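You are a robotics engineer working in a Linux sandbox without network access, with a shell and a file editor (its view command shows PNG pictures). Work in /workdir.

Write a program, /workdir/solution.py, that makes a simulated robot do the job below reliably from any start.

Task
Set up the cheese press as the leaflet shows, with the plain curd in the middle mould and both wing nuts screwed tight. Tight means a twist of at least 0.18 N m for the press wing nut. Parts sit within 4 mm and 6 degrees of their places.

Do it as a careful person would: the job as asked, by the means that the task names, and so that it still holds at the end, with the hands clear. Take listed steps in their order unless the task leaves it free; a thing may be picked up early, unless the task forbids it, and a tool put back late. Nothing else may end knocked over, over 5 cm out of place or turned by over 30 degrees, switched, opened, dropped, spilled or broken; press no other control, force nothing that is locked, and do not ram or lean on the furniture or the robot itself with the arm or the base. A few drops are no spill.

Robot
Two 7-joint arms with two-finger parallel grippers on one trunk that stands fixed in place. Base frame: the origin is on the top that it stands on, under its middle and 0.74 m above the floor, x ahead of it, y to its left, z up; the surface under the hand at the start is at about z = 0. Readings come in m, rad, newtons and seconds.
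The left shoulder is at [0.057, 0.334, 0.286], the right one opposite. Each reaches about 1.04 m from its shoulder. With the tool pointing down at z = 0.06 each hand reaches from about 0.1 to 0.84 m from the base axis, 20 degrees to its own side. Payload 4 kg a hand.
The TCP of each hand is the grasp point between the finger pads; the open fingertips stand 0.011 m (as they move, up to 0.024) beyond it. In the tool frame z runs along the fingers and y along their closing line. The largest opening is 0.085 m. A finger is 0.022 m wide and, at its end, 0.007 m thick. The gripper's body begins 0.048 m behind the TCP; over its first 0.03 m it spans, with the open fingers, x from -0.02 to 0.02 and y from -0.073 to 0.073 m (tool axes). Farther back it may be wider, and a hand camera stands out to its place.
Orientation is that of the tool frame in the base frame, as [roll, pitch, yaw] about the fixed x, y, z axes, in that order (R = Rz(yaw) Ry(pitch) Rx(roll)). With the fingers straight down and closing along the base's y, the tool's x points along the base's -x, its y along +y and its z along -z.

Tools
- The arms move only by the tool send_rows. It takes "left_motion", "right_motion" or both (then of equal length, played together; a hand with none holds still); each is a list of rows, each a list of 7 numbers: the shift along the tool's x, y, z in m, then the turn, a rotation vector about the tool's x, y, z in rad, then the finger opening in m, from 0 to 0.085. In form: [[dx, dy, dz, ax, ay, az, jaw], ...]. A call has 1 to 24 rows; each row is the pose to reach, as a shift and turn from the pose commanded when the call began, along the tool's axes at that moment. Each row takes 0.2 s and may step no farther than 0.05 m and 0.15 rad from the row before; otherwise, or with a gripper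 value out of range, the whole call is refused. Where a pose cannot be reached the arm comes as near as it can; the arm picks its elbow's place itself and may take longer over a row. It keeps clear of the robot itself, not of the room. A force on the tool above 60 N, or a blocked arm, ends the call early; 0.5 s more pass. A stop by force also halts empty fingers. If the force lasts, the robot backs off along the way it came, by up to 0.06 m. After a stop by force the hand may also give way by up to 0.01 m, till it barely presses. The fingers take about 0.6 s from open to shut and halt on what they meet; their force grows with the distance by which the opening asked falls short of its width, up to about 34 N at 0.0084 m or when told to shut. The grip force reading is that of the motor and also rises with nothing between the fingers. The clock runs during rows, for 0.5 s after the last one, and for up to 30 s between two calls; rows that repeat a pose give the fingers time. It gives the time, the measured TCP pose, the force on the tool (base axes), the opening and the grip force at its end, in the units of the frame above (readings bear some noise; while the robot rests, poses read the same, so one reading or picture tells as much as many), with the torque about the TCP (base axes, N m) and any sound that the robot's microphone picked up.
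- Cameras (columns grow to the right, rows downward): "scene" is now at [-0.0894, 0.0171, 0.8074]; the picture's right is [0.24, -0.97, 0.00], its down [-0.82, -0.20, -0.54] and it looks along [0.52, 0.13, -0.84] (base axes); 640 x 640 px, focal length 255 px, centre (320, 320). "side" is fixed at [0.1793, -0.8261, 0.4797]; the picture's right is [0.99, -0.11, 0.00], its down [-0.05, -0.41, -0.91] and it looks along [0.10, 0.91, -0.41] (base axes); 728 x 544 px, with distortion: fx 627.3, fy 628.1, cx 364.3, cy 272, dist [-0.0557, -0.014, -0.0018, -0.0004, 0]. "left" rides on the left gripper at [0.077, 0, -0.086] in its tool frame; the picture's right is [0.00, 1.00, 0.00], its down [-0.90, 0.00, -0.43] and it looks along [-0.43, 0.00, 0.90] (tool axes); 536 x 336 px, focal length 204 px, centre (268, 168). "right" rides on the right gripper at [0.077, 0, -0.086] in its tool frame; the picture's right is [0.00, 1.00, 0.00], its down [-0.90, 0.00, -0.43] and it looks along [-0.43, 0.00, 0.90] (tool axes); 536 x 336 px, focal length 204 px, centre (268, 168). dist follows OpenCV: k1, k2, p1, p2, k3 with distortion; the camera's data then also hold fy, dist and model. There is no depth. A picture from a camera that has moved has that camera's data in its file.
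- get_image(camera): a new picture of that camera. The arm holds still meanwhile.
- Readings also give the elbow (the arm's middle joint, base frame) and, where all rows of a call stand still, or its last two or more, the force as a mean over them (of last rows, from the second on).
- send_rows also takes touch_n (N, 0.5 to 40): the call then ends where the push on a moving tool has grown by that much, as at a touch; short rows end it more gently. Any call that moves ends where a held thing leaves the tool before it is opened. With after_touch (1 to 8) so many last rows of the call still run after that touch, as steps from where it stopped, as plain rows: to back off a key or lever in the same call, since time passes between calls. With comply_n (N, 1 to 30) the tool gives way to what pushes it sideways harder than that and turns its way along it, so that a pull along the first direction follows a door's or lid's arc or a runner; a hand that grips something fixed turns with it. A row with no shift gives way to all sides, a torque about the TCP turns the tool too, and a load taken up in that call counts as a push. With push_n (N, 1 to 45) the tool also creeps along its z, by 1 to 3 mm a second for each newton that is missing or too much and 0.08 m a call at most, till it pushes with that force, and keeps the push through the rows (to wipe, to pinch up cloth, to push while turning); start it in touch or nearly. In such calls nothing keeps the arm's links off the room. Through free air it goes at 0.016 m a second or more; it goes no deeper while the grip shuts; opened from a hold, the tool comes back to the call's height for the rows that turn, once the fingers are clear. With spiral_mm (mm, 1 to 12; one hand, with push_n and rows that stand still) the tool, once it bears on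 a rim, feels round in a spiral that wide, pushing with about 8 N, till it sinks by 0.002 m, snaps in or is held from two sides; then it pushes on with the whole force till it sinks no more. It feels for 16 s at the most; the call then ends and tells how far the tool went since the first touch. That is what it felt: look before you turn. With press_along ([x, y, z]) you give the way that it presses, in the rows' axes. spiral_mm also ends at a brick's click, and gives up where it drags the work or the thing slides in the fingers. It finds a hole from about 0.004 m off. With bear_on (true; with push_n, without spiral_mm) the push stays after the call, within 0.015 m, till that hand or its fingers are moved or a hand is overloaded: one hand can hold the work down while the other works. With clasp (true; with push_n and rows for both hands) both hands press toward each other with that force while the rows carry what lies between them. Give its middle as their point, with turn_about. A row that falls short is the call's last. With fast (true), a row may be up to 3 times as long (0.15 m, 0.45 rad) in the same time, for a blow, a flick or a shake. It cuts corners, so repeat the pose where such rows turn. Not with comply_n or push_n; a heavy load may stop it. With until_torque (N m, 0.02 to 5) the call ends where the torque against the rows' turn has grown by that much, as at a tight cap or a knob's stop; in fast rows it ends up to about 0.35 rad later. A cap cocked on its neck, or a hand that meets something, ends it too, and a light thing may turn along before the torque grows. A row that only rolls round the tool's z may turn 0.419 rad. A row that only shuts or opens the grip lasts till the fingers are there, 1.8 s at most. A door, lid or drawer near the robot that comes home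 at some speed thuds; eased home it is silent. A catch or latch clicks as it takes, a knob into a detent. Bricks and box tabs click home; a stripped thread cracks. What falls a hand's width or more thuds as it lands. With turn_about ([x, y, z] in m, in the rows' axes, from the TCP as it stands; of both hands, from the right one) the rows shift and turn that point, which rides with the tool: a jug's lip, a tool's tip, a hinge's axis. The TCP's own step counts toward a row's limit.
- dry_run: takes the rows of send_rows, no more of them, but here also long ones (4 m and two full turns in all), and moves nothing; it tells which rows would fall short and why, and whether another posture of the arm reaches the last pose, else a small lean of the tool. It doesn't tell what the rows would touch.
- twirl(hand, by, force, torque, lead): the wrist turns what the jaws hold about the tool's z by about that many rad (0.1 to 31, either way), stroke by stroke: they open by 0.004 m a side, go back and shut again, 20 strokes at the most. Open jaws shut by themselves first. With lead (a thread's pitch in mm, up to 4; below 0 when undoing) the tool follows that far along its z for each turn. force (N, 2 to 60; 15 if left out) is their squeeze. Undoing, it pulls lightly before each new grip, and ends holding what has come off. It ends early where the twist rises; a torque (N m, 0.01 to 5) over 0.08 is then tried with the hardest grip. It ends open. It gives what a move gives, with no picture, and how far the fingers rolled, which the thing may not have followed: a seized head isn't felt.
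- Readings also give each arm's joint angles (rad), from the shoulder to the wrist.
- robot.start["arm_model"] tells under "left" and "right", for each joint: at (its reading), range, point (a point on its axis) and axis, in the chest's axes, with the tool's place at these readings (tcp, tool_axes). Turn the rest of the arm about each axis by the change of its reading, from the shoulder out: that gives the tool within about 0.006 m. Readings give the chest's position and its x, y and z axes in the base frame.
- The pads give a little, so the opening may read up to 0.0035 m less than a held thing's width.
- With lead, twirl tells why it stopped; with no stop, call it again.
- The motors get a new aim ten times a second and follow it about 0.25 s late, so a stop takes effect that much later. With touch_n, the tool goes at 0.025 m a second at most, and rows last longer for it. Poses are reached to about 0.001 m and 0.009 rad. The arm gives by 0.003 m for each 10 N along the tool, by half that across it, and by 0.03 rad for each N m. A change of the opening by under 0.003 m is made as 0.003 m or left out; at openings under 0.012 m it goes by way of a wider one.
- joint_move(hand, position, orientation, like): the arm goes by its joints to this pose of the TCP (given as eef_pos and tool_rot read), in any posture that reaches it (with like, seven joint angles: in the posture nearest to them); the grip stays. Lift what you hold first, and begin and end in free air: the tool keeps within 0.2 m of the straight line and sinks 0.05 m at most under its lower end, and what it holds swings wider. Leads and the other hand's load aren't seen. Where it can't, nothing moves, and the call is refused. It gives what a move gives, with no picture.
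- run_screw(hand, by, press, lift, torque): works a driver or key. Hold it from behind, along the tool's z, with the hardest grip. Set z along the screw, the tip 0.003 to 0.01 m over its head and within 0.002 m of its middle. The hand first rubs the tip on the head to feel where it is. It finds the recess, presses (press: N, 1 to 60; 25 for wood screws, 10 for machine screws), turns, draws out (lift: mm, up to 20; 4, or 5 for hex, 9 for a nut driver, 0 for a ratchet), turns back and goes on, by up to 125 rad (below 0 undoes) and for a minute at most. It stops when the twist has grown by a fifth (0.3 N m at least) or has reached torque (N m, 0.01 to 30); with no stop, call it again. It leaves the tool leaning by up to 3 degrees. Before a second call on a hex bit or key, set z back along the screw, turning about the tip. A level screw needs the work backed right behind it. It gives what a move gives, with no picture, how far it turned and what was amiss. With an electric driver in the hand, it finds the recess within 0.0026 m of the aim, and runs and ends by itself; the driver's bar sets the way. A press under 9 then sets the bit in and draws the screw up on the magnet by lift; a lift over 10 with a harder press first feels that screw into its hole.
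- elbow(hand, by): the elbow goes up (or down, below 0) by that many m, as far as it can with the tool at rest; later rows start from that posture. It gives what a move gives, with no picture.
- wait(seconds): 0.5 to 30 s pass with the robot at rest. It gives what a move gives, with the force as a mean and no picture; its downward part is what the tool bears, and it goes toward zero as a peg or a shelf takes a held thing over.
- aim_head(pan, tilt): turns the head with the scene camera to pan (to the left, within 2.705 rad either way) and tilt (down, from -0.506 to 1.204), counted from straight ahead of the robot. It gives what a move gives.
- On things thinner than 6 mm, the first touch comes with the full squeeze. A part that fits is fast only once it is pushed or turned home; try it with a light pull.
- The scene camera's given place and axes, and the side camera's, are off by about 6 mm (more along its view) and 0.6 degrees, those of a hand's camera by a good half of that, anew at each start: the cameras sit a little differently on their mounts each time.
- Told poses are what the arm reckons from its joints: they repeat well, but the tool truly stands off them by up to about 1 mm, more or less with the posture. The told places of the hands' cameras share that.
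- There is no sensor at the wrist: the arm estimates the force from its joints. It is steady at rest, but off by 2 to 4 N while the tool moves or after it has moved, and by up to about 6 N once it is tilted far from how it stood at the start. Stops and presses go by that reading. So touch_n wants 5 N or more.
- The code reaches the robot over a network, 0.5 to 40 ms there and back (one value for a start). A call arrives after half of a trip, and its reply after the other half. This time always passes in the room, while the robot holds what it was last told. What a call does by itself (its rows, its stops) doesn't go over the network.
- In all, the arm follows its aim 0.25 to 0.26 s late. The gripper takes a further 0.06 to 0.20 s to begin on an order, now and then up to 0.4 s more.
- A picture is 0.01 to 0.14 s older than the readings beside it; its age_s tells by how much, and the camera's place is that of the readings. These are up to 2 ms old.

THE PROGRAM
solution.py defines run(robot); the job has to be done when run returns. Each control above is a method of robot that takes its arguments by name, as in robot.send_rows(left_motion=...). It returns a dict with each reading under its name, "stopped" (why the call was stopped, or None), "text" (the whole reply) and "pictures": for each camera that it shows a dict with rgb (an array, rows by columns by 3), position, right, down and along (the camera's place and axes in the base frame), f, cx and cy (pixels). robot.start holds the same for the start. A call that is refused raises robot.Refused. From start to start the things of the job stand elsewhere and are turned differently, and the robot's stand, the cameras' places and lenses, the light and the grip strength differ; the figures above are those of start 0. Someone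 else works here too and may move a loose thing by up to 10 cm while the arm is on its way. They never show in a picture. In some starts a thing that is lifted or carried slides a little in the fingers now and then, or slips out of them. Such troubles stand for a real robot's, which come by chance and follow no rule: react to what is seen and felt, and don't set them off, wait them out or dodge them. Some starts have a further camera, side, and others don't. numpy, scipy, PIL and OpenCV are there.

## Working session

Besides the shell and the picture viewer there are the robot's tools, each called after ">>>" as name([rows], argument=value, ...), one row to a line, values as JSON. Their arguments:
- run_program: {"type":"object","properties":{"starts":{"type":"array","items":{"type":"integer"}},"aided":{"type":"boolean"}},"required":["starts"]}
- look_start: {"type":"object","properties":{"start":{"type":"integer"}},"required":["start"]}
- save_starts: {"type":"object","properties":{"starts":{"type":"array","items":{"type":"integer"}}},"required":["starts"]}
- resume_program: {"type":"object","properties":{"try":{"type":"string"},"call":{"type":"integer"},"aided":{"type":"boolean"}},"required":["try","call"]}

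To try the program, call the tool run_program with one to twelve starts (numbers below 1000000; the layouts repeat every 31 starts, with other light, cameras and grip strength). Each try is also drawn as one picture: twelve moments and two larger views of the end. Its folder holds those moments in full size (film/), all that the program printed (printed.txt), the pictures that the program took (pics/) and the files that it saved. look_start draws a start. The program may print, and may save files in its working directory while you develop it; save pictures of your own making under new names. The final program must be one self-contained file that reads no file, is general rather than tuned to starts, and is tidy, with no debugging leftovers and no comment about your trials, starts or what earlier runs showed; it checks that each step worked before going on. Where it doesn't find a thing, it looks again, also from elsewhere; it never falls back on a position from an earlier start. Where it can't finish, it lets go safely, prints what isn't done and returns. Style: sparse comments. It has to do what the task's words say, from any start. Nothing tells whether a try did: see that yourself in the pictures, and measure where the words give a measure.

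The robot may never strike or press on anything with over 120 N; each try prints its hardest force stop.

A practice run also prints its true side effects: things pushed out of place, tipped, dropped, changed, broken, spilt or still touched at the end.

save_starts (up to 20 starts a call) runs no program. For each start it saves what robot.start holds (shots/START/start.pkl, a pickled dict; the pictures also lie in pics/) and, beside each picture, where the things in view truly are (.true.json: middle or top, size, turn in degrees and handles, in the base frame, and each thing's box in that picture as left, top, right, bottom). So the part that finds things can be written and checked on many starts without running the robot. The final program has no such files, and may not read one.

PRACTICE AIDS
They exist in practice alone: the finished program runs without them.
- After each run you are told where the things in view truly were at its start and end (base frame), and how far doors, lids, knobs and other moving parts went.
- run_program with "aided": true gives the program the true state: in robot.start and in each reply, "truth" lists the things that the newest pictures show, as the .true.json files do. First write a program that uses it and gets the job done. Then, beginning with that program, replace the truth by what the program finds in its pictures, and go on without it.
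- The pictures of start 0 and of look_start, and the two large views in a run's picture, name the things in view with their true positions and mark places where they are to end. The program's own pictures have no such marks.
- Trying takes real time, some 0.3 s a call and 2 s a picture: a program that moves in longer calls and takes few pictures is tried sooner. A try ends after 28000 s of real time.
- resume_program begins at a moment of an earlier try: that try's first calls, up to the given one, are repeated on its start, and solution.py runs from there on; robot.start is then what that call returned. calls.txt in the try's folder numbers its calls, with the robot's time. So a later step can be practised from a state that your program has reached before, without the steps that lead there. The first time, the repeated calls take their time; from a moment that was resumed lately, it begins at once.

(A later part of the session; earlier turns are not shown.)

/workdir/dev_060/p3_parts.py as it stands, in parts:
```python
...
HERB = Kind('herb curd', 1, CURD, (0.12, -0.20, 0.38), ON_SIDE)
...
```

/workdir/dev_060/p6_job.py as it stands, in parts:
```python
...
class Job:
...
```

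```bash
cd /workdir && grep -v '#D$' dev/p6_job.py | sed -n 640,935p
```

```text
                self.travel(arm, tool + Z * 0.06, opening(width))
                self.take(arm, thing, thing.pose.inv * tool, width)
                return self.set_down(arm, last)
            thing = self.approach(arm, thing, tool)
            self.failed.pop()
            if thing.kind is not kind or (thing.pose.tilt > FALLEN) != fallen:
                return None
        thing.misses += 1
        close = [t for t in self.loose if t is not thing and t.distance(thing.pose(thing.shape.corners)) < 0.025]
        if neighbours and close and thing.score > 0.3:
            return self.shift(close[thing.misses % len(close)], False)
        self.loose.remove(thing)
        raise Trouble(f'the {thing.kind.name} is out of reach')

    def turn_over(self, thing):
        """Raises a long part that lies upside down by one end, carries it aslant to a free place and leans it over there."""
        arm, tool = self.overlook(thing)
        thing = self.inspect(arm, thing, tool)
        if thing.pose.tilt < FALLEN:
            return None
        plan = thing.pose.tilt > 172 * DEG and not self.over_press(thing.middle, 0.06) and self.plan_turn_over(thing)
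        if not plan:
            return self.shift(thing)
        arm, up, over, place = plan
        tool, width = up[0], END_HOLDS[thing.kind][0] * MM
        self.failed.append((arm, tool))
        self.travel(arm, tool + Z * 0.06, opening(width))
        self.take(arm, thing, thing.pose.inv * tool, width, lift=False)
        if arm.follow([p + Z * MM for p in up], touch_n=20):
            raise Trouble(f'the {thing.kind.name} met something as it was raised')
        self.travel(arm, over[0] + Z * 0.03)
        arm.blocked(over[0] + Z * -0.002, 0.012)
        with contextlib.suppress(Short, Slip):
            arm.follow([p + Z * max(0, arm.tool.p[2] - over[0].p[2] + MM) for p in over], touch_n=20)
        thing.pose = place
        self.lose(arm, thing)
        self.let_go(arm)
        return arm.rise(0.04)

    def slide(self, thing):
        """Moves a part that can't be taken where it lies to where it has more room; returns whether there is a way to."""
        cost, arm, (tool, last), jaw = self.plan_slide(thing)
        if cost > 56:
            return False
        kind, shift, thing.drags = thing.kind, last.p - tool.p, thing.drags + 1
        self.failed.append((arm, tool))
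        self.travel(arm, tool + Z * (kind.height + 0.015), jaw)
        touched, start = arm.blocked(tool + Z * -0.016 * kind.long, 0.012), arm.tool
        with contextlib.suppress(Short):
            if kind.long and touched:
                arm.send(arm.way(arm.aim, arm.aim + shift, 0.004, 1), push_n=min(16, 5 + 3 * thing.drags))
            elif not kind.long and start.p[2] < tool.p[2] + 0.004:
                arm.set_jaw(NARROW)
                arm.go(arm.aim + Z * MM * (touched or jaw > NARROW))
                arm.blocked(arm.aim + shift, 0.015)
        if self.room.level(thing.middle) > 2 * BOARD_TOP:
            self.lose(arm, thing)
        thing.pose = thing.pose + (arm.tool.p - start.p) * (1, 1, 0)
        arm.set_jaw(jaw)
        arm.go(arm.aim + Z * 0.003 + unit(shift) * -0.002)
        arm.rise(0.04)
        return True

    def set_down(self, arm, tool):
        thing = arm.held
        self.travel(arm, tool + Z * 0.03)
        if arm.feel(tool + Z * -0.002, 0.012, 6) and arm.tool.p[2] > tool.p[2] + 0.008:
            arm.feel(tool + Z * -0.002, 0.012, 6)
        thing.pose = arm.tool * arm.grip
        self.let_go(arm)
        if thing.pose.tilt < FALLEN:
            thing.pose.R = turn_onto(thing.pose.R[:, 2], Z) @ thing.pose.R
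        arm.go(arm.aim + Z * 0.05, step=0.015)

    def let_go(self, arm):
        arm.held = None
        arm.set_jaw(arm.width + 0.011)

    def over_press(self, point, width=0.035):
        return np.all(np.abs(self.foot.pose.inv(point)[:2]) < (0.145, width))

    def outward(self, point):
        """The way straight off the side or the end of the press that is nearest to the point."""
        x, y, _ = self.foot.pose.inv(point)
        return self.foot.pose.R @ (np.copysign(1, x) * X if abs(x) - abs(y) > 0.1 else np.copysign(1, y) * Y)

    def draw_out(self, arm):
        """Lifts the held part clear of the rods with little force; where it is fast, it is left there."""
        bottom = (arm.tool * arm.grip)(arm.held.shape.corners)[:, 2].min()
        target = arm.aim + Z * max(0.012, self.foot.pose.p[2] + (ROD_TOP + 8) * MM - bottom)
        for _ in range(4):
            arm.feel(target, 0.025, 8)
            if arm.tool.p[2] > target.p[2] - 0.003:
                return
            if arm.held.kind is not NUT:
                arm.wriggle(arm.aim, -0.004, MM, 8)
        arm.held.pose = arm.tool * arm.grip
        self.let_go(arm)
        raise Trouble('a part is stuck on the press')

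    # ------------------------------------------------------------ putting in place

    def measure_grip(self, arm, grip, views, bumped):
        """Measures how the part sits in the fingers; returns whether the last view shows that it has slid from grip."""
        kind, shape, views, pads = arm.held.kind, arm.held.shape, [v.in_hand() for v in views], grip.inv(Z * 0.014)
        if not arm.grips():
            raise Slip(f'the {kind.name} is not in the fingers')
        kept = fit(shape, grip, views, (0.7, 0.15, 0.5), (0.2, 0.5 if kind.long else 1.5, 0.2), about=pads)
        angles = np.arange(-6, 7) * (1.5 if kind.long else 3) * DEG if kind not in CURDS else [0]
        sink, slides, a = -arm.tool.R[2], lattice(15, 1), support(shape, kept, views[-1:])
        if a > 0.35:  # left alone, a part only slides downward
            slides = slides[(bumped | (slides[:, 0] > -2.5 * MM)) & (kind.long | (np.abs(slides[:, 1]) < 3.5 * MM))]
        slid = search(shape, [grip.turned(a * Y, Z * 0.014) for a in angles], views[-1:], slides @ [sink, np.cross(Y, sink), Y])[0][1]
        slid = fit(shape, slid, views[-1:], (1.5, 0.15, 1.5), (0.2, 0.5 if kind in CURDS else 3, 0.2), about=pads)
        b = support(shape, slid, views[-1:])
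        arm.grip = slid if b > (1 if kind.long or kind in (MOULD, WASHER) else 1.15) * a + 0.04 else kept
        held_well = a > 0.45 and np.abs(arm.grip(shape.corners) - grip(shape.corners)).max() < 5 * MM and ends_show(kind, arm.grip, views)
        if kind.long and self.regrips < 2 and not held_well:
            self.regrips += 1
            raise Trouble(f'the {kind.name} has slid in the fingers')
        return arm.grip is slid

    def sight(self, arm, seat, views):
        """The seat, as this hand's camera finds it from close by."""
        base, shape = seat.base, seat.base.shape
        if seat.on_rod:
            rods = [part for s in (1, -1) if s * seat.offset[0] >= 0 for part in rod_end(s)]
            shape = Shape(rods + (FOOT.shape.solids[:1] if seat.kind.long else []), gap=1)
        screens = [[(t.shape, t.pose) for t in self.fitted if t is not base] + [(arm.held.shape, v.tool * arm.grip)] for v in views]
        if not seat.on_rod:
            shifts = lattice(7, 0.7)
            merits = sum(scores(shape, base.pose, [v], shifts, 0, s, most=200) for v, s in zip(views, screens))
            if merits.max() > 1.08 * merits[np.linalg.norm(shifts, axis=1) < 1.6 * MM].max():
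                base.pose = base.pose + shifts[merits.argmax()]

        def moved(x):
            return nudge(base.pose, np.r_[x[:3], 0, 0, x[3]], seat.offset)
        x = solve(lambda x: [(v, shape, v.pose.inv * moved(x), s, True) for v, s in zip(views, screens)],
                  (MM, MM, 0.5 * MM, (0.1 if seat.kind.long else 0.001) * DEG), (3, 2, 1.5, 1.25))
        if max((support(shape, moved(x), [v], s) for v, s in zip(views[:-1], screens)), default=1) < 0.3:
            raise Trouble(f'the {base.kind.name} is not where it was')
        if base.kind is MOULD and base.misses < 2 and np.linalg.norm((moved(x).p - base.seat.pose().p)[:2]) > 4.5 * MM:
            base.misses += 1
            raise Trouble('a mould is off its boss')
        return seat.pose(moved(x))

    def line_up(self, arm, seat, spun, bumped):
        """Looks at the seat and the held part from beside and over it; returns the part's goal."""
        kind, grip, views, since = seat.kind, arm.grip, [], 0
        planned = grip
        hover = seat.pose() * spun * grip.inv + Z * (seat.depth + 0.012)
        away = unit(-hover.R[:, 0] * (1, 1, 0)) * (0.055 if kind.long else 0.048)
        asides = [hover + turn(a * DEG * Z) @ away + Z * 0.006 for a in ((80, -80) if kind.long else (30, -30, 70, -70, 100, -100))]
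        asides = [p for p in asides if arm.ease(p) > 0 and self.clearance(self.outline(arm, p), [arm.held]) > 0.006]
        for pose in asides[:2] + [hover]:
            self.travel(arm, pose + Z * max(0, (pose * planned).p[2] - (pose * arm.grip).p[2]))
            views.append(arm.look())
            if self.measure_grip(arm, grip, views[since:], bumped and len(views) == 1):
                grip, since = arm.grip, len(views) - 1
        return self.sight(arm, seat, views) * spun

    def enter(self, arm, seat, tool, lowest, attempt):
        """Lowers the held part into the seat's mouth; returns whether it went in."""
        marks = arm.grip(np.array([[s * ROD_X * MM * seat.kind.long, 0, 0] for s in (1, -1)]))
        arm.settle(tool + Z * (seat.depth + 0.003), marks, 0.35 * MM)
        if seat.kind is NUT:
            return self.start_thread(arm, tool + Z * seat.depth)
        inside = tool + Z * max(lowest, seat.depth - 0.008)
        for _ in range(2):
            touched = arm.feel(inside, 0.006, 6)
            if not touched or arm.tool.p[2] - inside.p[2] < 2.5 * MM:
                return True
            if arm.tool.p[2] - tool.p[2] < seat.depth + MM:
                break
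        if attempt > (0 if seat.on_rod else 1) and seat.kind not in CURDS:
            arm.send([arm.aim] * 3, push_n=8, spiral_mm=2.5, press_along=(arm.aim.R.T @ -Z).tolist())
        return arm.tool.p[2] - inside.p[2] < 2.5 * MM

    def lower(self, arm, seat, tool, lowest):
        """Slides the part down to the height lowest over its seat; returns whether it got there."""
        tool = tool + (arm.aim.p - tool.p) * (1, 1, 0) * (np.linalg.norm((arm.aim.p - tool.p)[:2]) > 1.2 * MM)
        if seat.kind in CURDS:  # it takes no push, and the mould guides it from here
            arm.feel(tool + Z * lowest, 0.006, 5)
            return True
        step, near = THREAD_END * MM - seat.offset[2], max(lowest, 0.004)
        if seat.on_rod and step > 0 and not arm.feel(tool + Z * (step + 0.003), 0.025, 10):
            arm.wriggle(arm.aim, 0.007, MM)
        for k in range(4):
            if arm.tool.p[2] - tool.p[2] > near + 0.002:
                arm.feel(tool + Z * near, 0.025, 10)
            height = arm.tool.p[2] - tool.p[2]
            if height > near + 0.002:
                arm.wriggle(tool + Z * (height + MM), 0.006, (1 + 0.3 * k) * MM)
        if lowest + 0.0015 < arm.tool.p[2] - tool.p[2] < near + 0.003:
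            arm.feel(tool + Z * (lowest or -0.003), 0.008, 6)
        return arm.tool.p[2] - tool.p[2] < near + 0.003

    def put(self, arm, seat, spin):
        thing = arm.held
        for attempt in range(3):
            goal = self.line_up(arm, seat, Pose(R=turn(spin * Z)), attempt > 0)
            tool = goal * arm.grip.inv
            lowest = self.release_height(tool, arm.width + 0.008)
            if self.enter(arm, seat, tool, lowest, attempt) and (seat.kind is NUT or self.lower(arm, seat, tool, lowest)):
                thing.pose = Pose((arm.tool * arm.grip).p, turn((arm.tool * arm.grip).yaw * Z)) if seat.kind is NUT else goal
                self.let_go(arm)
                return thing
            if seat.on_rod:
                self.draw_out(arm)
            else:
                arm.go(arm.aim + Z * 0.012, step=0.005)
            if not arm.grips():
                raise Slip(f'the {seat.kind.name} has stayed behind')
        raise Trouble(f'the {seat.kind.name} does not go in')

    def press_down(self, arm, seat, place):
        """Pushes a spring or a washer that hangs on its rod down with the fingertips."""
        tool = min((upright_tool(place, seat.pose().p[2] + seat.kind.height, yaw, 0.012) for yaw in SPINS), key=lambda p: -arm.ease(p))
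        self.travel(arm, tool + Z * (seat.depth + 0.012), 0.012)
        arm.settle(tool + Z * (seat.depth + 0.008), np.zeros((1, 3)), 0.5 * MM)
        if arm.feel(tool, 0.01, 8) and arm.tool.p[2] > tool.p[2] + 0.003:
            arm.wriggle(arm.aim, 0.003, 1.2 * MM)
            arm.feel(tool, 0.01, 8)
        arm.rise(seat.depth + 0.01)

    def check_seated(self, arm, seat, thing, presses=2):
        """Looks whether the part sits at its pose, and counts it as fitted if so."""
        goal, kind, tool = thing.pose, thing.kind, arm.aim
        arm.rise(0.02)
        views = self.look_closely(arm, tool, max(goal.p[2] + kind.height, seat.pose().p[2] + seat.depth), False)
        screens = [(t.shape, t.pose) for t in self.fitted]
        play = 2 if seat.on_rod else 5
        shifts = np.vstack([lattice(play, 1) + Z * z for z in np.arange(0, MM if kind in CURDS else seat.depth + 0.004, 2 * MM)])
        merits = scores(thing.shape, goal, views, shifts, 0, screens, most=200) * np.where(shifts[:, 2] > 0, 1, 1.1)
        merits /= 1 + np.sum(shifts[:, :2] ** 2, 1) / 0.02 ** 2
        pose = fit(thing.shape, goal + shifts[merits.argmax()], views, 1, (1, 1, 0.7), (2, 1.5, 1.25), screens)
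        thing.score, off = judge(kind, pose, views, screens), pose.p - goal.p
        pose = upturned(kind, pose, views, screens) or pose
        if thing.score > 0.3 and (kind in CURDS or np.all(np.abs(off) / MM < (play + 1.5, play + 1.5, 3.5)) and pose.tilt < 5 * DEG):
            yaw = self.foot.pose.yaw + wrap(pose.yaw - self.foot.pose.yaw, np.pi) * kind.long
            thing.pose = Pose(np.r_[(goal if kind in CURDS else pose).p[:2], seat.pose().p[2]], turn(yaw * Z))
            return
        if kind in (SPRING, WASHER) and presses:
            self.press_down(arm, seat, goal.p)
            return self.check_seated(arm, seat, thing, presses - 1)
        thing.pose = pose if thing.score > 0.3 else goal
        self.lose(arm, thing)
        raise Trouble(f'the {kind.name} does not sit right')

    def recover(self, arm, at_once):
        """Puts back what the hand still holds, or at once down onto whatever is under it, and lifts the hand off the work."""
        if arm.held and (at_once or not arm.grips()):
            thing, lowest = arm.held, (arm.tool * arm.grip)(arm.held.shape.corners)[:, 2].min()
            with contextlib.suppress(Trouble):
                if arm.grips():
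                    arm.blocked(arm.aim + Z * -lowest)
            thing.pose = arm.tool * arm.grip
            self.lose(arm, thing)
            self.let_go(arm)
        if arm.held:
            if self.over_press((arm.tool * arm.grip).p):
                self.draw_out(arm)
            if arm.wound_up:
                self.park(arm)
            self.failed.append((arm, arm.taken_at))
            self.set_down(arm, arm.taken_at)
        elif arm.tool(pad(arm.jaw, 1).corners)[:, 2].min() < 0.2:
            if arm.grips():
                self.let_go(arm)
            arm.rise(0.04)

    def try_seat(self, seat):
        """One try at filling the seat; returns the part that now sits there, if any."""
        while self.upset:
            self.review(self.upset)
        thing = self.choose(seat)
        if thing.kind is not seat.kind:
            thing.kind, thing.shape, thing.pose = seat.kind, seat.kind.shape, Pose(thing.middle - seat.kind.shape.middle)
        if thing.kind in END_HOLDS and thing.pose.tilt > FALLEN and thing.misses % 3 < 2:
            return self.turn_over(thing)
        cost, arm, tools, spin = self.plan(thing, seat) if thing.pose.tilt < FALLEN else (np.inf,) * 4
        if cost > 28 or thing.misses % (2 if thing.kind is NUT else 3) == (1 if thing.kind is NUT else 2):
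            return self.shift(thing)
        self.pick(arm, thing, thing.pose.inv * tools[0])
        self.upset = arm
        try:
            thing = self.put(arm, seat, spin)
        except Slip:
            thing, part = arm.held, arm.tool * arm.grip
            if np.linalg.norm((part.p - seat.pose().p)[:2]) > 0.015:
                raise
            thing.pose, arm.held = Pose(seat.pose().p + Z * 0.007, turn(part.yaw * Z)) if seat.kind is NUT else seat.pose(), None
            arm.set_jaw(HOLDS[seat.kind][0] * MM + 0.011)
        if seat.kind is not NUT:
            self.check_seated(arm, seat, thing)
        elif self.find_nut(arm, thing, arm.aim):
```

```bash
cd /workdir && cat > /tmp/w/sheet.py <<'EOF'
import sys, glob, cv2, numpy as np, os
d, a, b = sys.argv[1], int(sys.argv[2]), int(sys.argv[3])
sc = float(sys.argv[4]) if len(sys.argv) > 4 else 0.6
cols = int(sys.argv[5]) if len(sys.argv) > 5 else 5
ims = []
for f in sorted(glob.glob(f'/workdir/runs/{d}/pics/*.png')):
    n = int(os.path.basename(f)[:3])
    if a <= n <= b and ('left' in f or 'right' in f):
        im = cv2.resize(cv2.imread(f), None, fx=sc, fy=sc, interpolation=cv2.INTER_AREA if sc < 1 else cv2.INTER_CUBIC)
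        cv2.putText(im, os.path.basename(f)[:5], (3, 14), 0, 0.5, (0, 255, 255), 1); ims.append(im)
while len(ims) % cols: ims.append(ims[0] * 0)
cv2.imwrite('/workdir/pics/' + (sys.argv[6] if len(sys.argv) > 6 else 'a') + '.png', np.vstack([np.hstack(ims[i:i + cols]) for i in range(0, len(ims), cols)]))
EOF
./py /tmp/w/sheet.py 060_start3069 55 94 0.6 5 a; ./py /tmp/w/sheet.py 060_start3076 13 52 0.6 5 b; cat runs/060_start3069/pics/070_right.json | head -c 900
```

```text
cat: runs/060_start3069/pics/070_right.json: No such file or directory
```

View /workdir/pics/a.png

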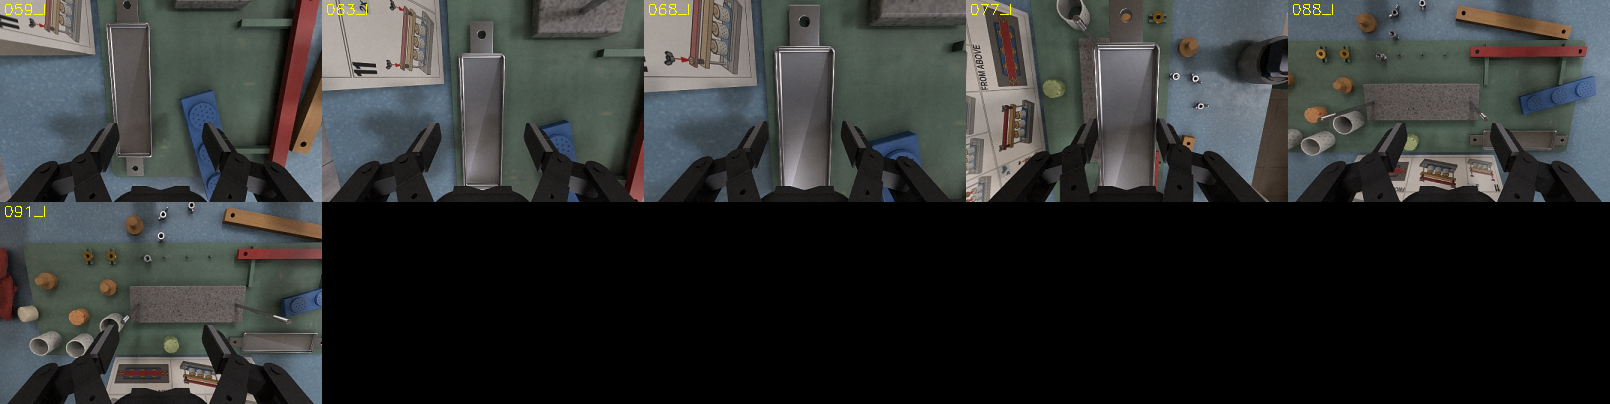

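View /workdir/pics/b.png

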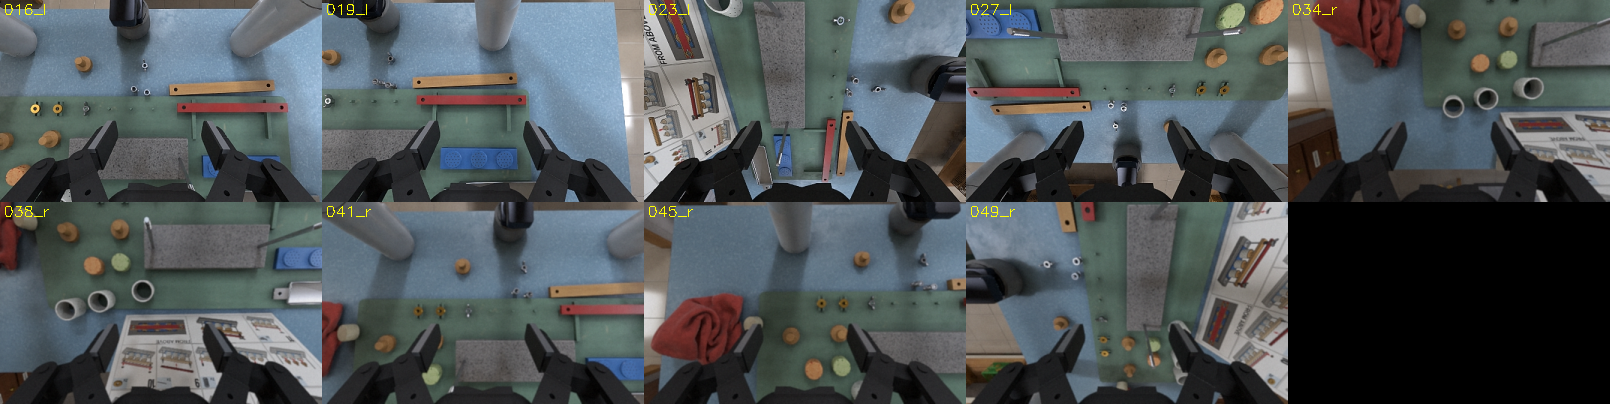

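```bash
cd /workdir && sed -i "s/n = int(os.path.basename(f)\[:3\])/n = int(os.path.basename(f).split('_')[0])/; s/sorted(glob.glob(f'\/workdir\/runs\/{d}\/pics\/\*.png'))/sorted(glob.glob(f'\/workdir\/runs\/{d}\/pics\/*.png'), key=lambda f: int(os.path.basename(f).split('_')[0]))/; s/os.path.basename(f)\[:5\]/os.path.basename(f)[:6]/" /tmp/w/sheet.py; ./py /tmp/w/sheet.py 060_start3069 440 650 0.6 5 a; ./py /tmp/w/sheet.py 060_start3076 55 290 0.6 5 b
```

```text
(no output)
```

View /workdir/pics/a.png

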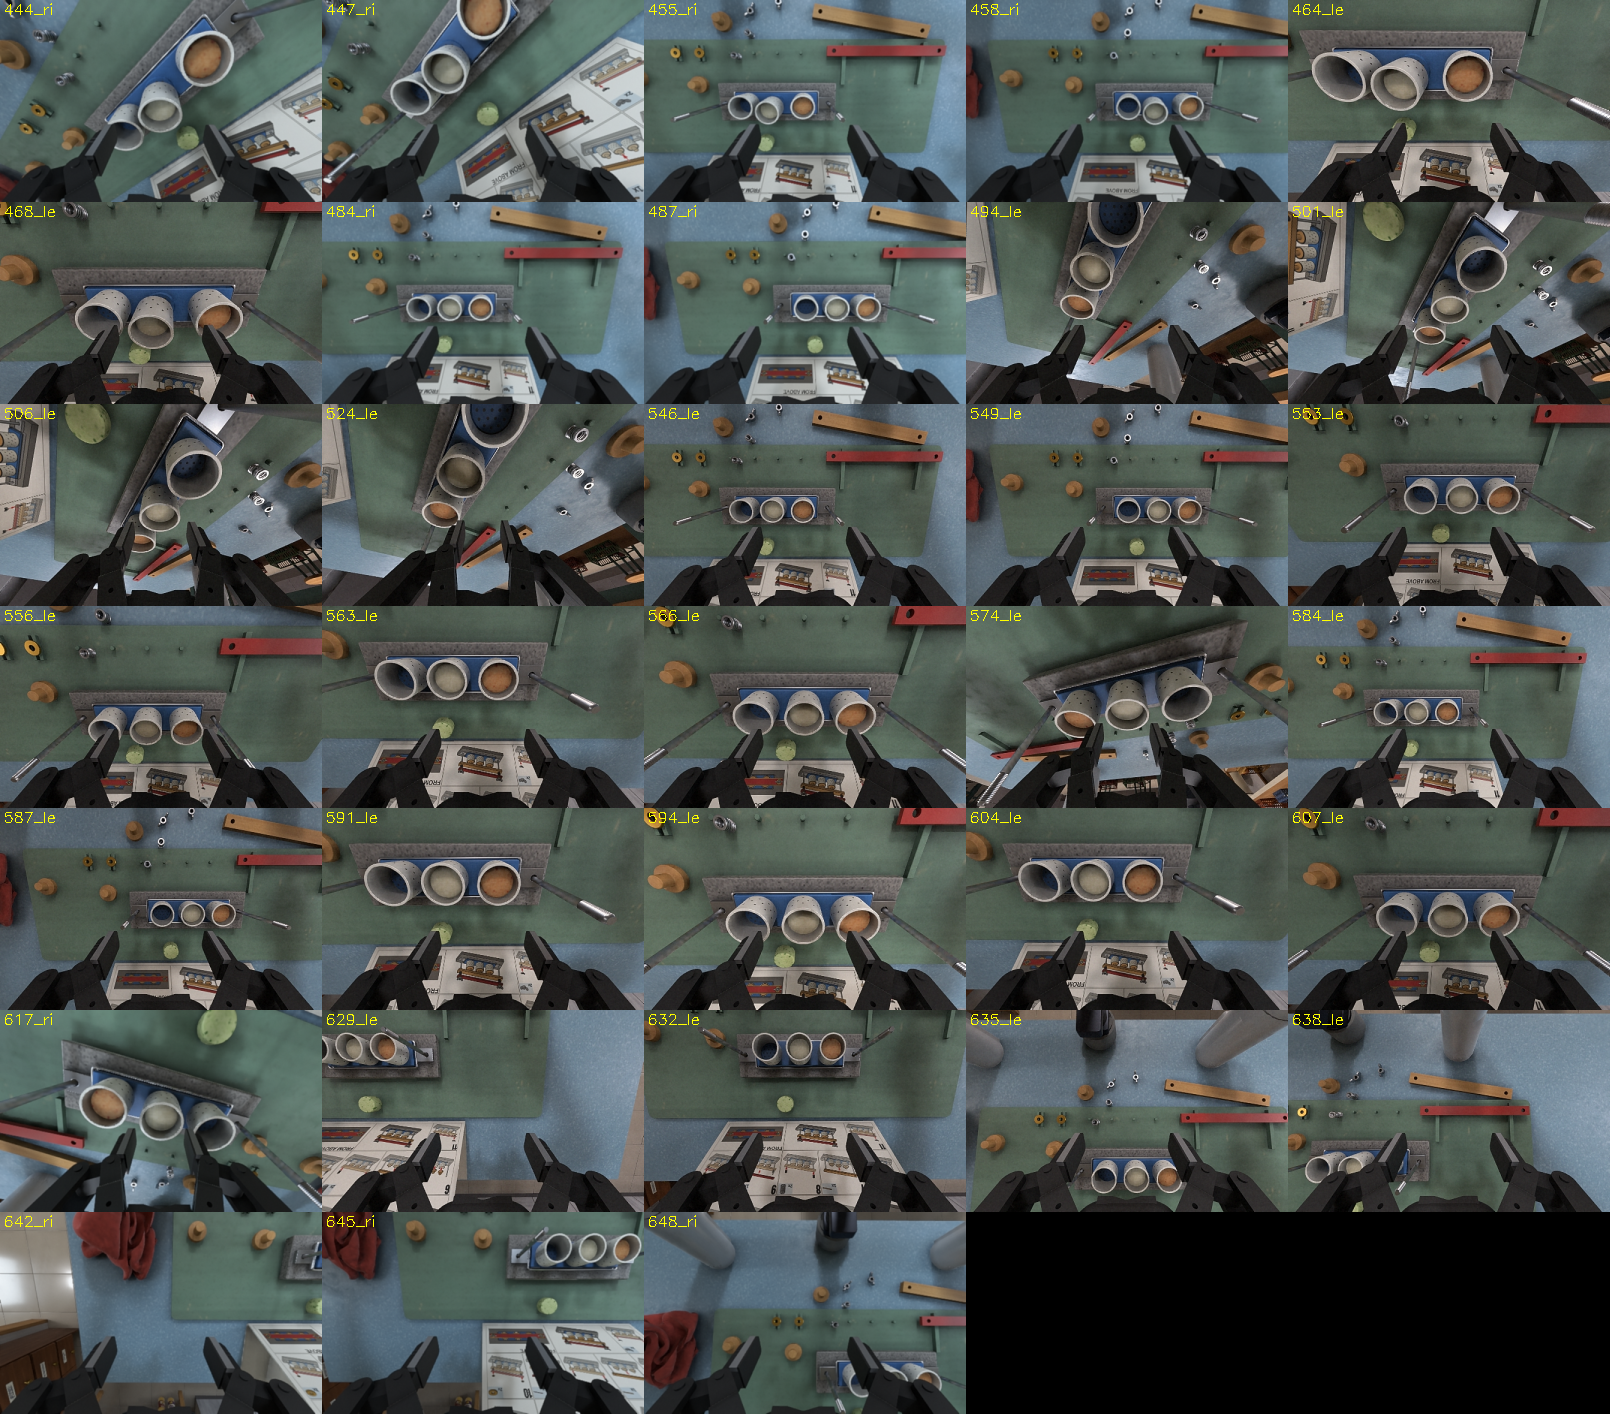

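View /workdir/pics/b.png

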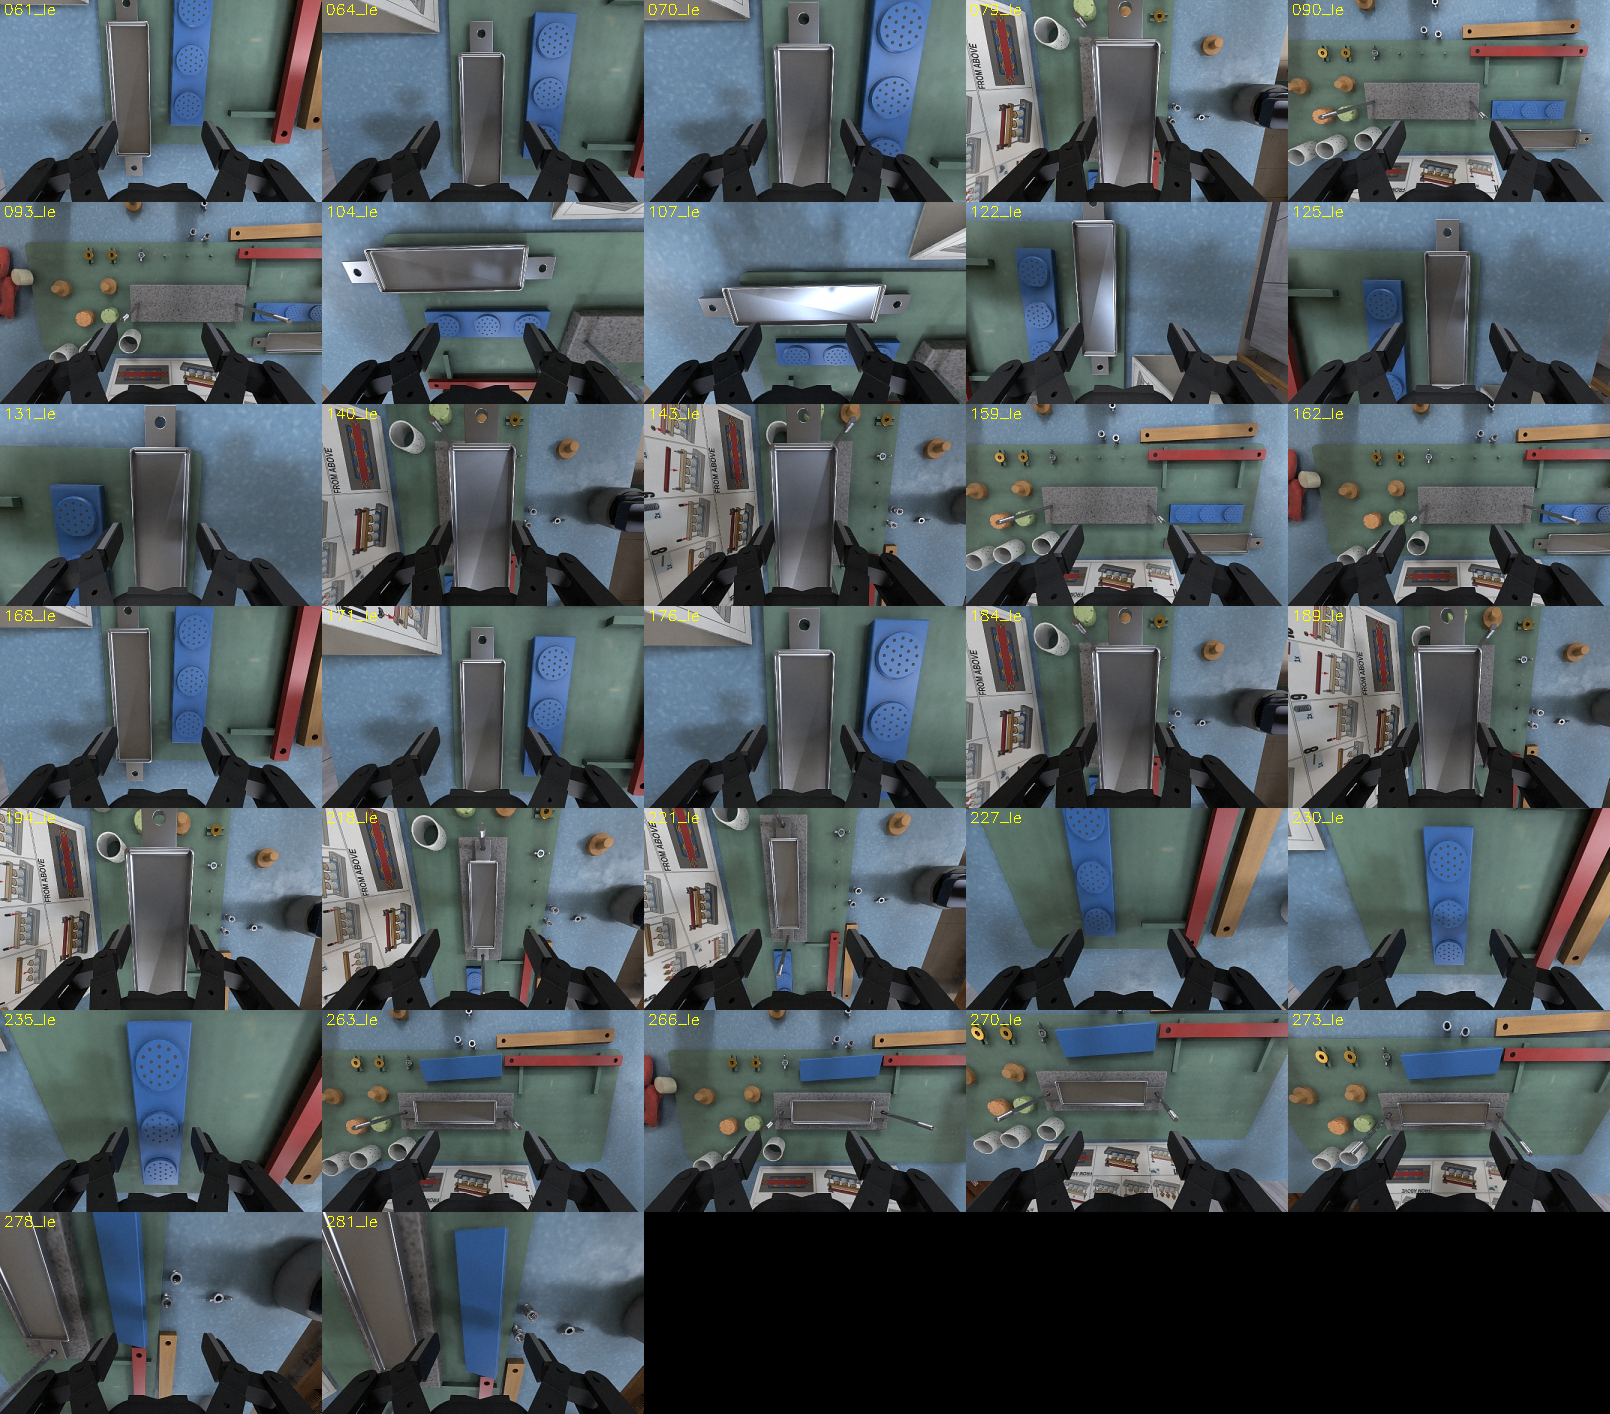

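```bash
cd /workdir && ./py /tmp/w/sheet.py 060_start3069 385 448 0.75 4 a; ./py /tmp/w/sheet.py 060_start3076 282 560 0.6 5 b; sed -n 405,450p runs/060_start3069/calls.txt | tr '\n' ';'; echo; sed -n 235,264p runs/060_start3076/calls.txt | tr '\n' ';'
```

```text
405 534.8 s send_rows;406 535.8 s wait;407 535.8 s get_image;408 536.8 s wait;409 537.8 s wait;410 538.8 s wait;411 539.8 s wait;412 540.5 s send_rows;413 542.8 s send_rows;414 543.8 s wait;415 543.8 s get_image;416 545.6 s send_rows;417 546.6 s wait;418 546.6 s get_image;419 551.1 s send_rows;420 551.1 s dry_run;421 555.2 s send_rows;422 556.5 s send_rows;423 557.5 s wait;424 557.5 s get_image;425 558.9 s send_rows;426 559.9 s wait;427 559.9 s get_image;428 574.1 s dry_run;429 574.2 s dry_run;430 576.3 s send_rows;431 579.4 s send_rows;432 580.5 s send_rows;433 581.2 s send_rows;434 583.3 s send_rows;435 585.7 s send_rows;436 590.4 s send_rows;437 591.7 s send_rows;438 593.0 s send_rows;439 596.5 s send_rows;440 601.0 s send_rows;441 602.0 s wait;442 602.0 s get_image;443 603.7 s send_rows;444 604.8 s wait;445 604.8 s get_image;446 609.4 s dry_run;447 609.5 s dry_run;448 613.3 s send_rows;449 613.3 s dry_run;450 616.7 s send_rows;
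235 372.8 s send_rows;236 373.8 s wait;237 373.8 s get_image;238 375.2 s send_rows;239 376.2 s wait;240 376.2 s get_image;241 406.2 s dry_run;242 409.6 s send_rows;243 410.6 s wait;244 410.6 s get_image;245 412.0 s send_rows;246 413.0 s wait;247 413.0 s get_image;248 420.3 s wait;249 421.3 s wait;250 422.3 s wait;251 423.3 s wait;252 424.0 s send_rows;253 424.1 s dry_run;254 427.5 s send_rows;255 428.5 s wait;256 428.5 s get_image;257 429.9 s send_rows;258 430.9 s wait;259 430.9 s get_image;260 439.6 s dry_run;261 439.6 s dry_run;262 439.7 s dry_run;263 441.1 s send_rows;264 442.1 s wait;
```

View /workdir/pics/a.png

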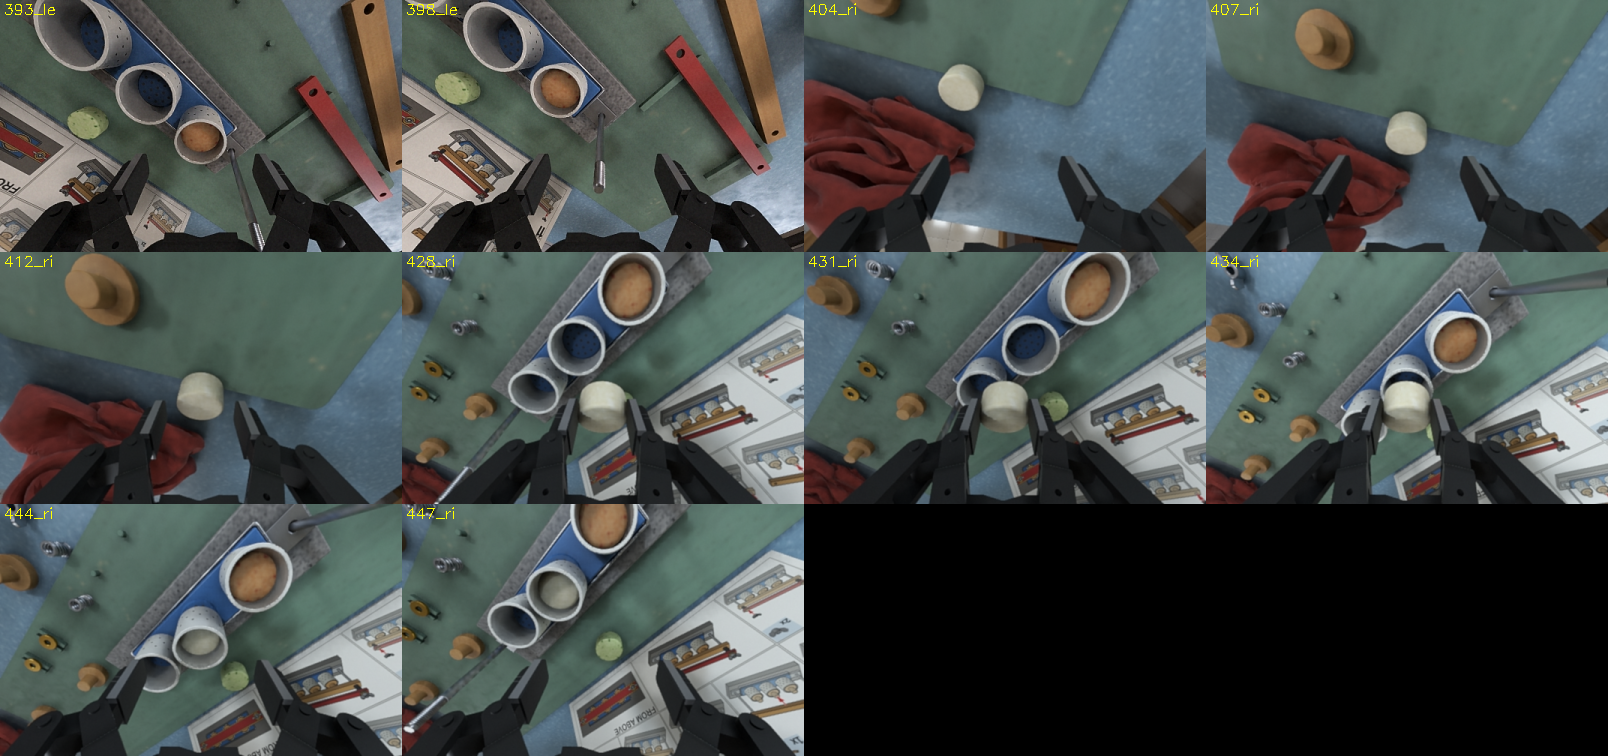

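View /workdir/pics/b.png

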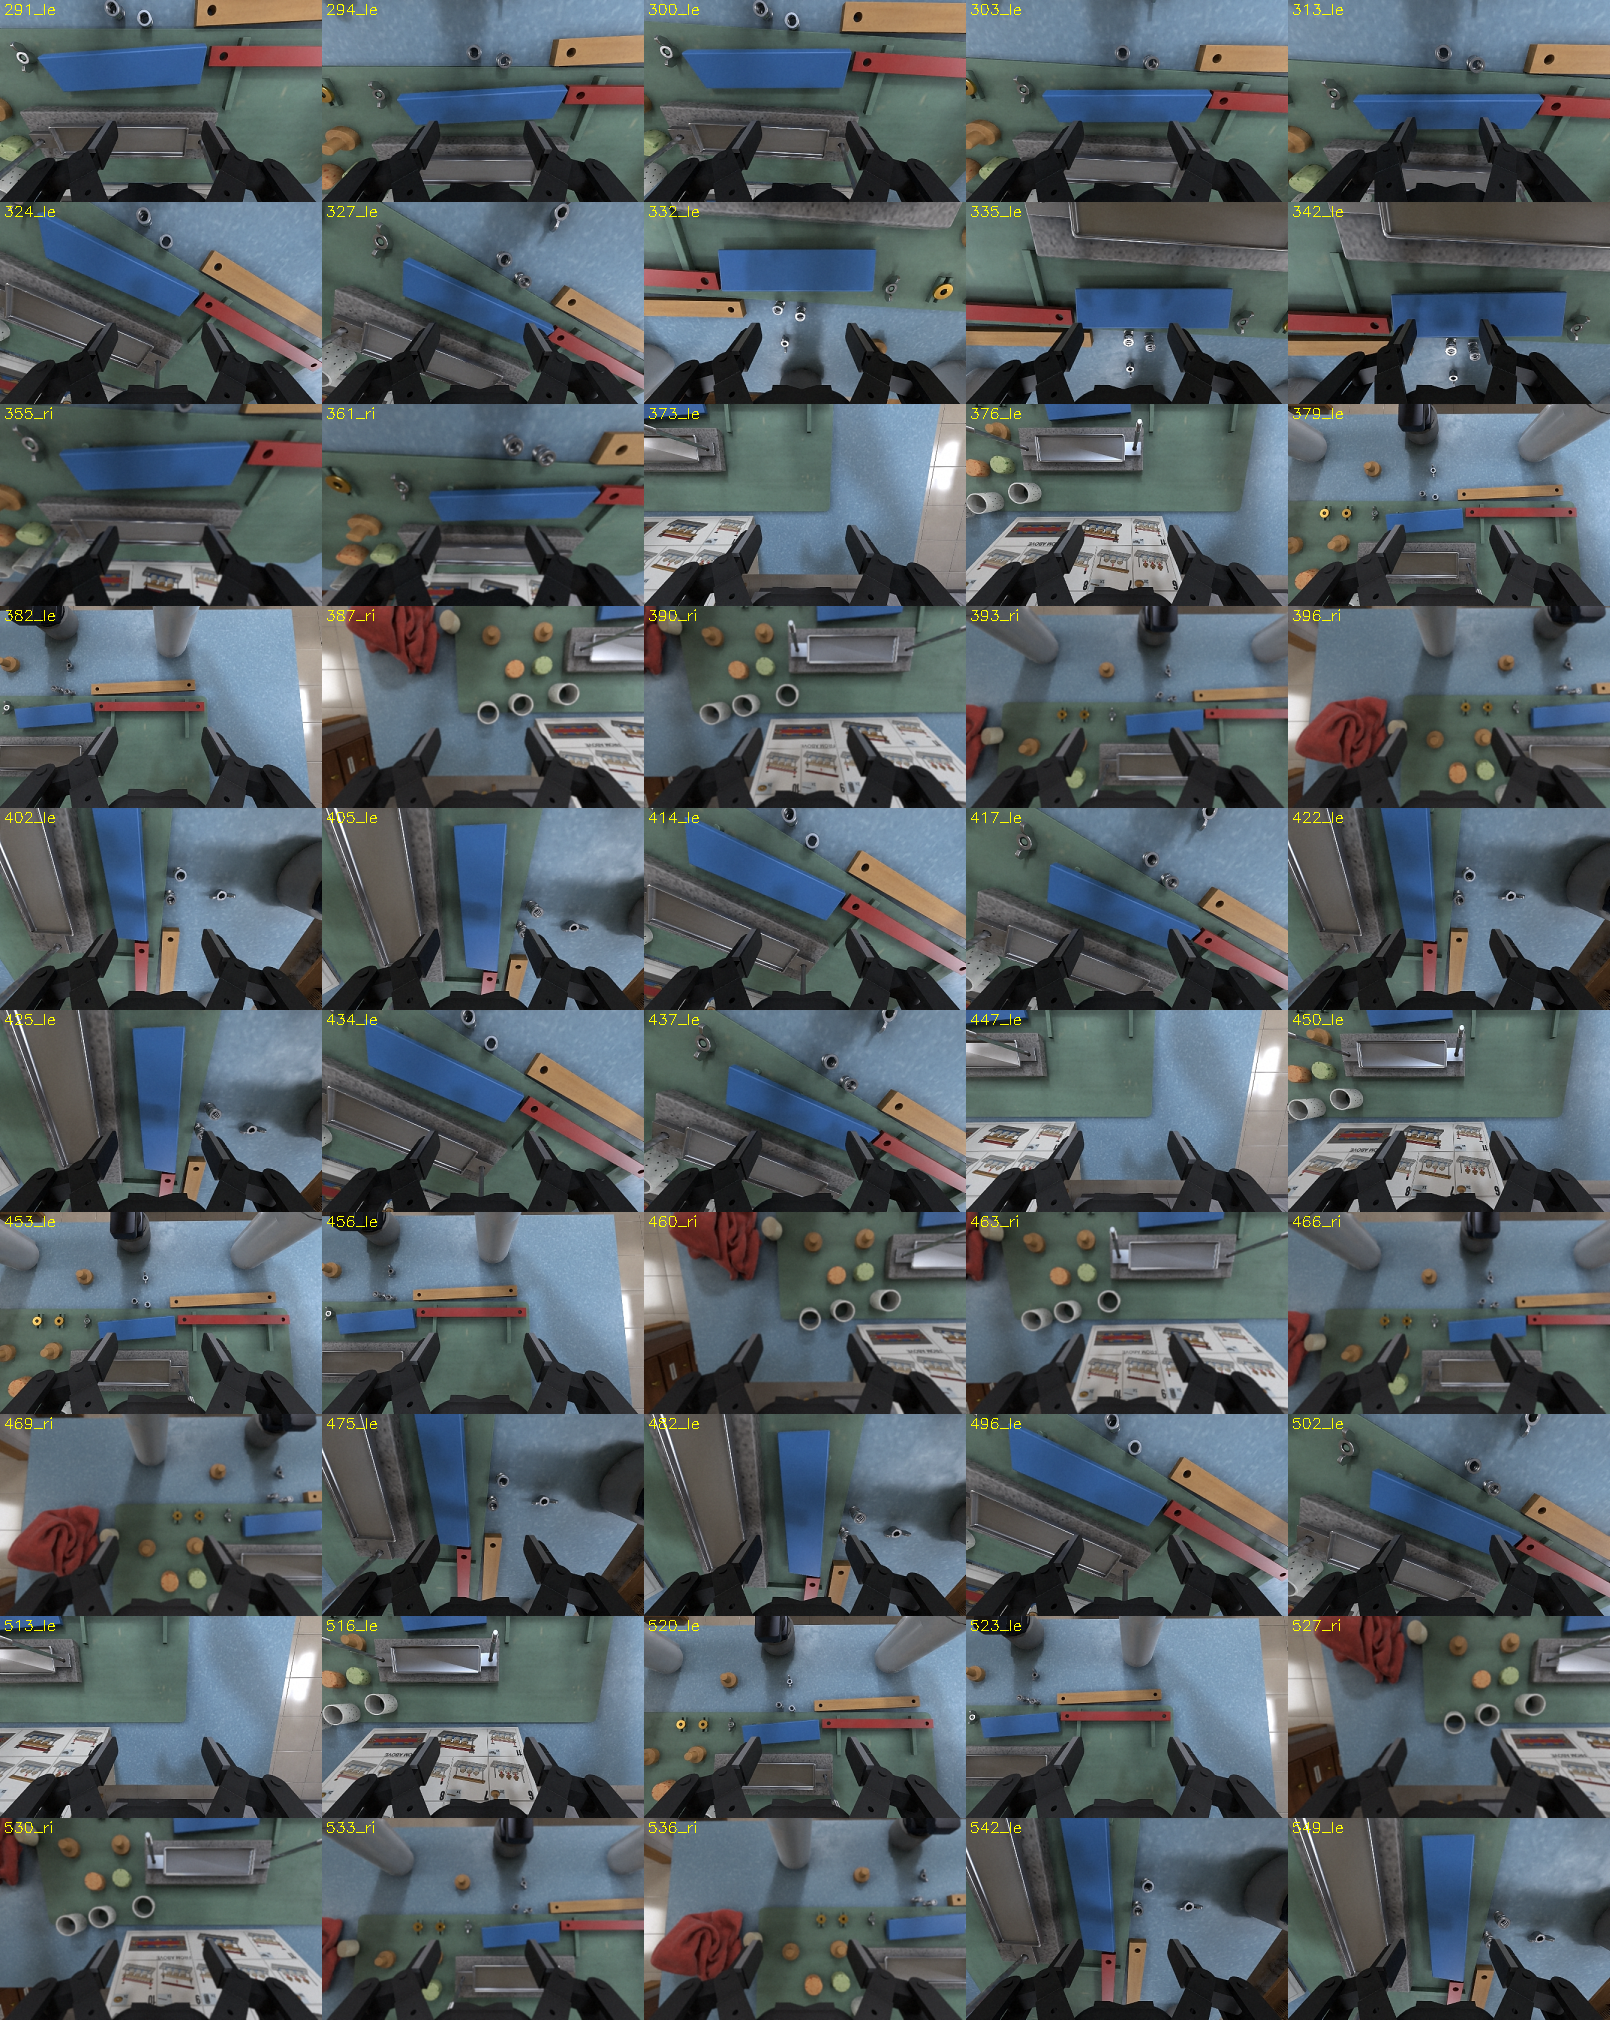

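```bash
cd /workdir && cat > dev/x_stop4.py <<'EOF'


_CAP = 1000
_try = Job.try_seat
def try_seat(job, seat):
    if seat.kind is HERB: raise SystemExit
    return _try(job, seat)
Job.try_seat = try_seat
EOF
./mk dev/x_dev.py dev/x_stop4.py; sed -n '/def try_seat/,/def insist/p' dev/p6_job.py
```

```text
2231 solution.py
    def try_seat(self, seat):
        """One try at filling the seat; returns the part that now sits there, if any."""
        while self.upset:
            self.review(self.upset)
        thing = self.choose(seat)
        if thing.kind is not seat.kind:
            thing.kind, thing.shape, thing.pose = seat.kind, seat.kind.shape, Pose(thing.middle - seat.kind.shape.middle)
        if thing.kind in END_HOLDS and thing.pose.tilt > FALLEN and thing.misses % 3 < 2:
            return self.turn_over(thing)
        cost, arm, tools, spin = self.plan(thing, seat) if thing.pose.tilt < FALLEN else (np.inf,) * 4
        if cost > 28 or thing.misses % (2 if thing.kind is NUT else 3) == (1 if thing.kind is NUT else 2):
            return self.shift(thing)
        self.pick(arm, thing, thing.pose.inv * tools[0])
        self.upset = arm
        try:
            thing = self.put(arm, seat, spin)
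        except Slip:
            thing, part = arm.held, arm.tool * arm.grip
            if np.linalg.norm((part.p - seat.pose().p)[:2]) > 0.015:
                raise
            thing.pose, arm.held = Pose(seat.pose().p + Z * 0.007, turn(part.yaw * Z)) if seat.kind is NUT else seat.pose(), None
            arm.set_jaw(HOLDS[seat.kind][0] * MM + 0.011)
        if seat.kind is not NUT:
            self.check_seated(arm, seat, thing)
        elif self.find_nut(arm, thing, arm.aim):
            self.turners.append(arm)
        else:
            self.lose(arm, thing)
            raise Trouble('the wing nut is not on its rod')
        self.upset = None
        return thing

    def insist(self, step, what, tries=24):
```

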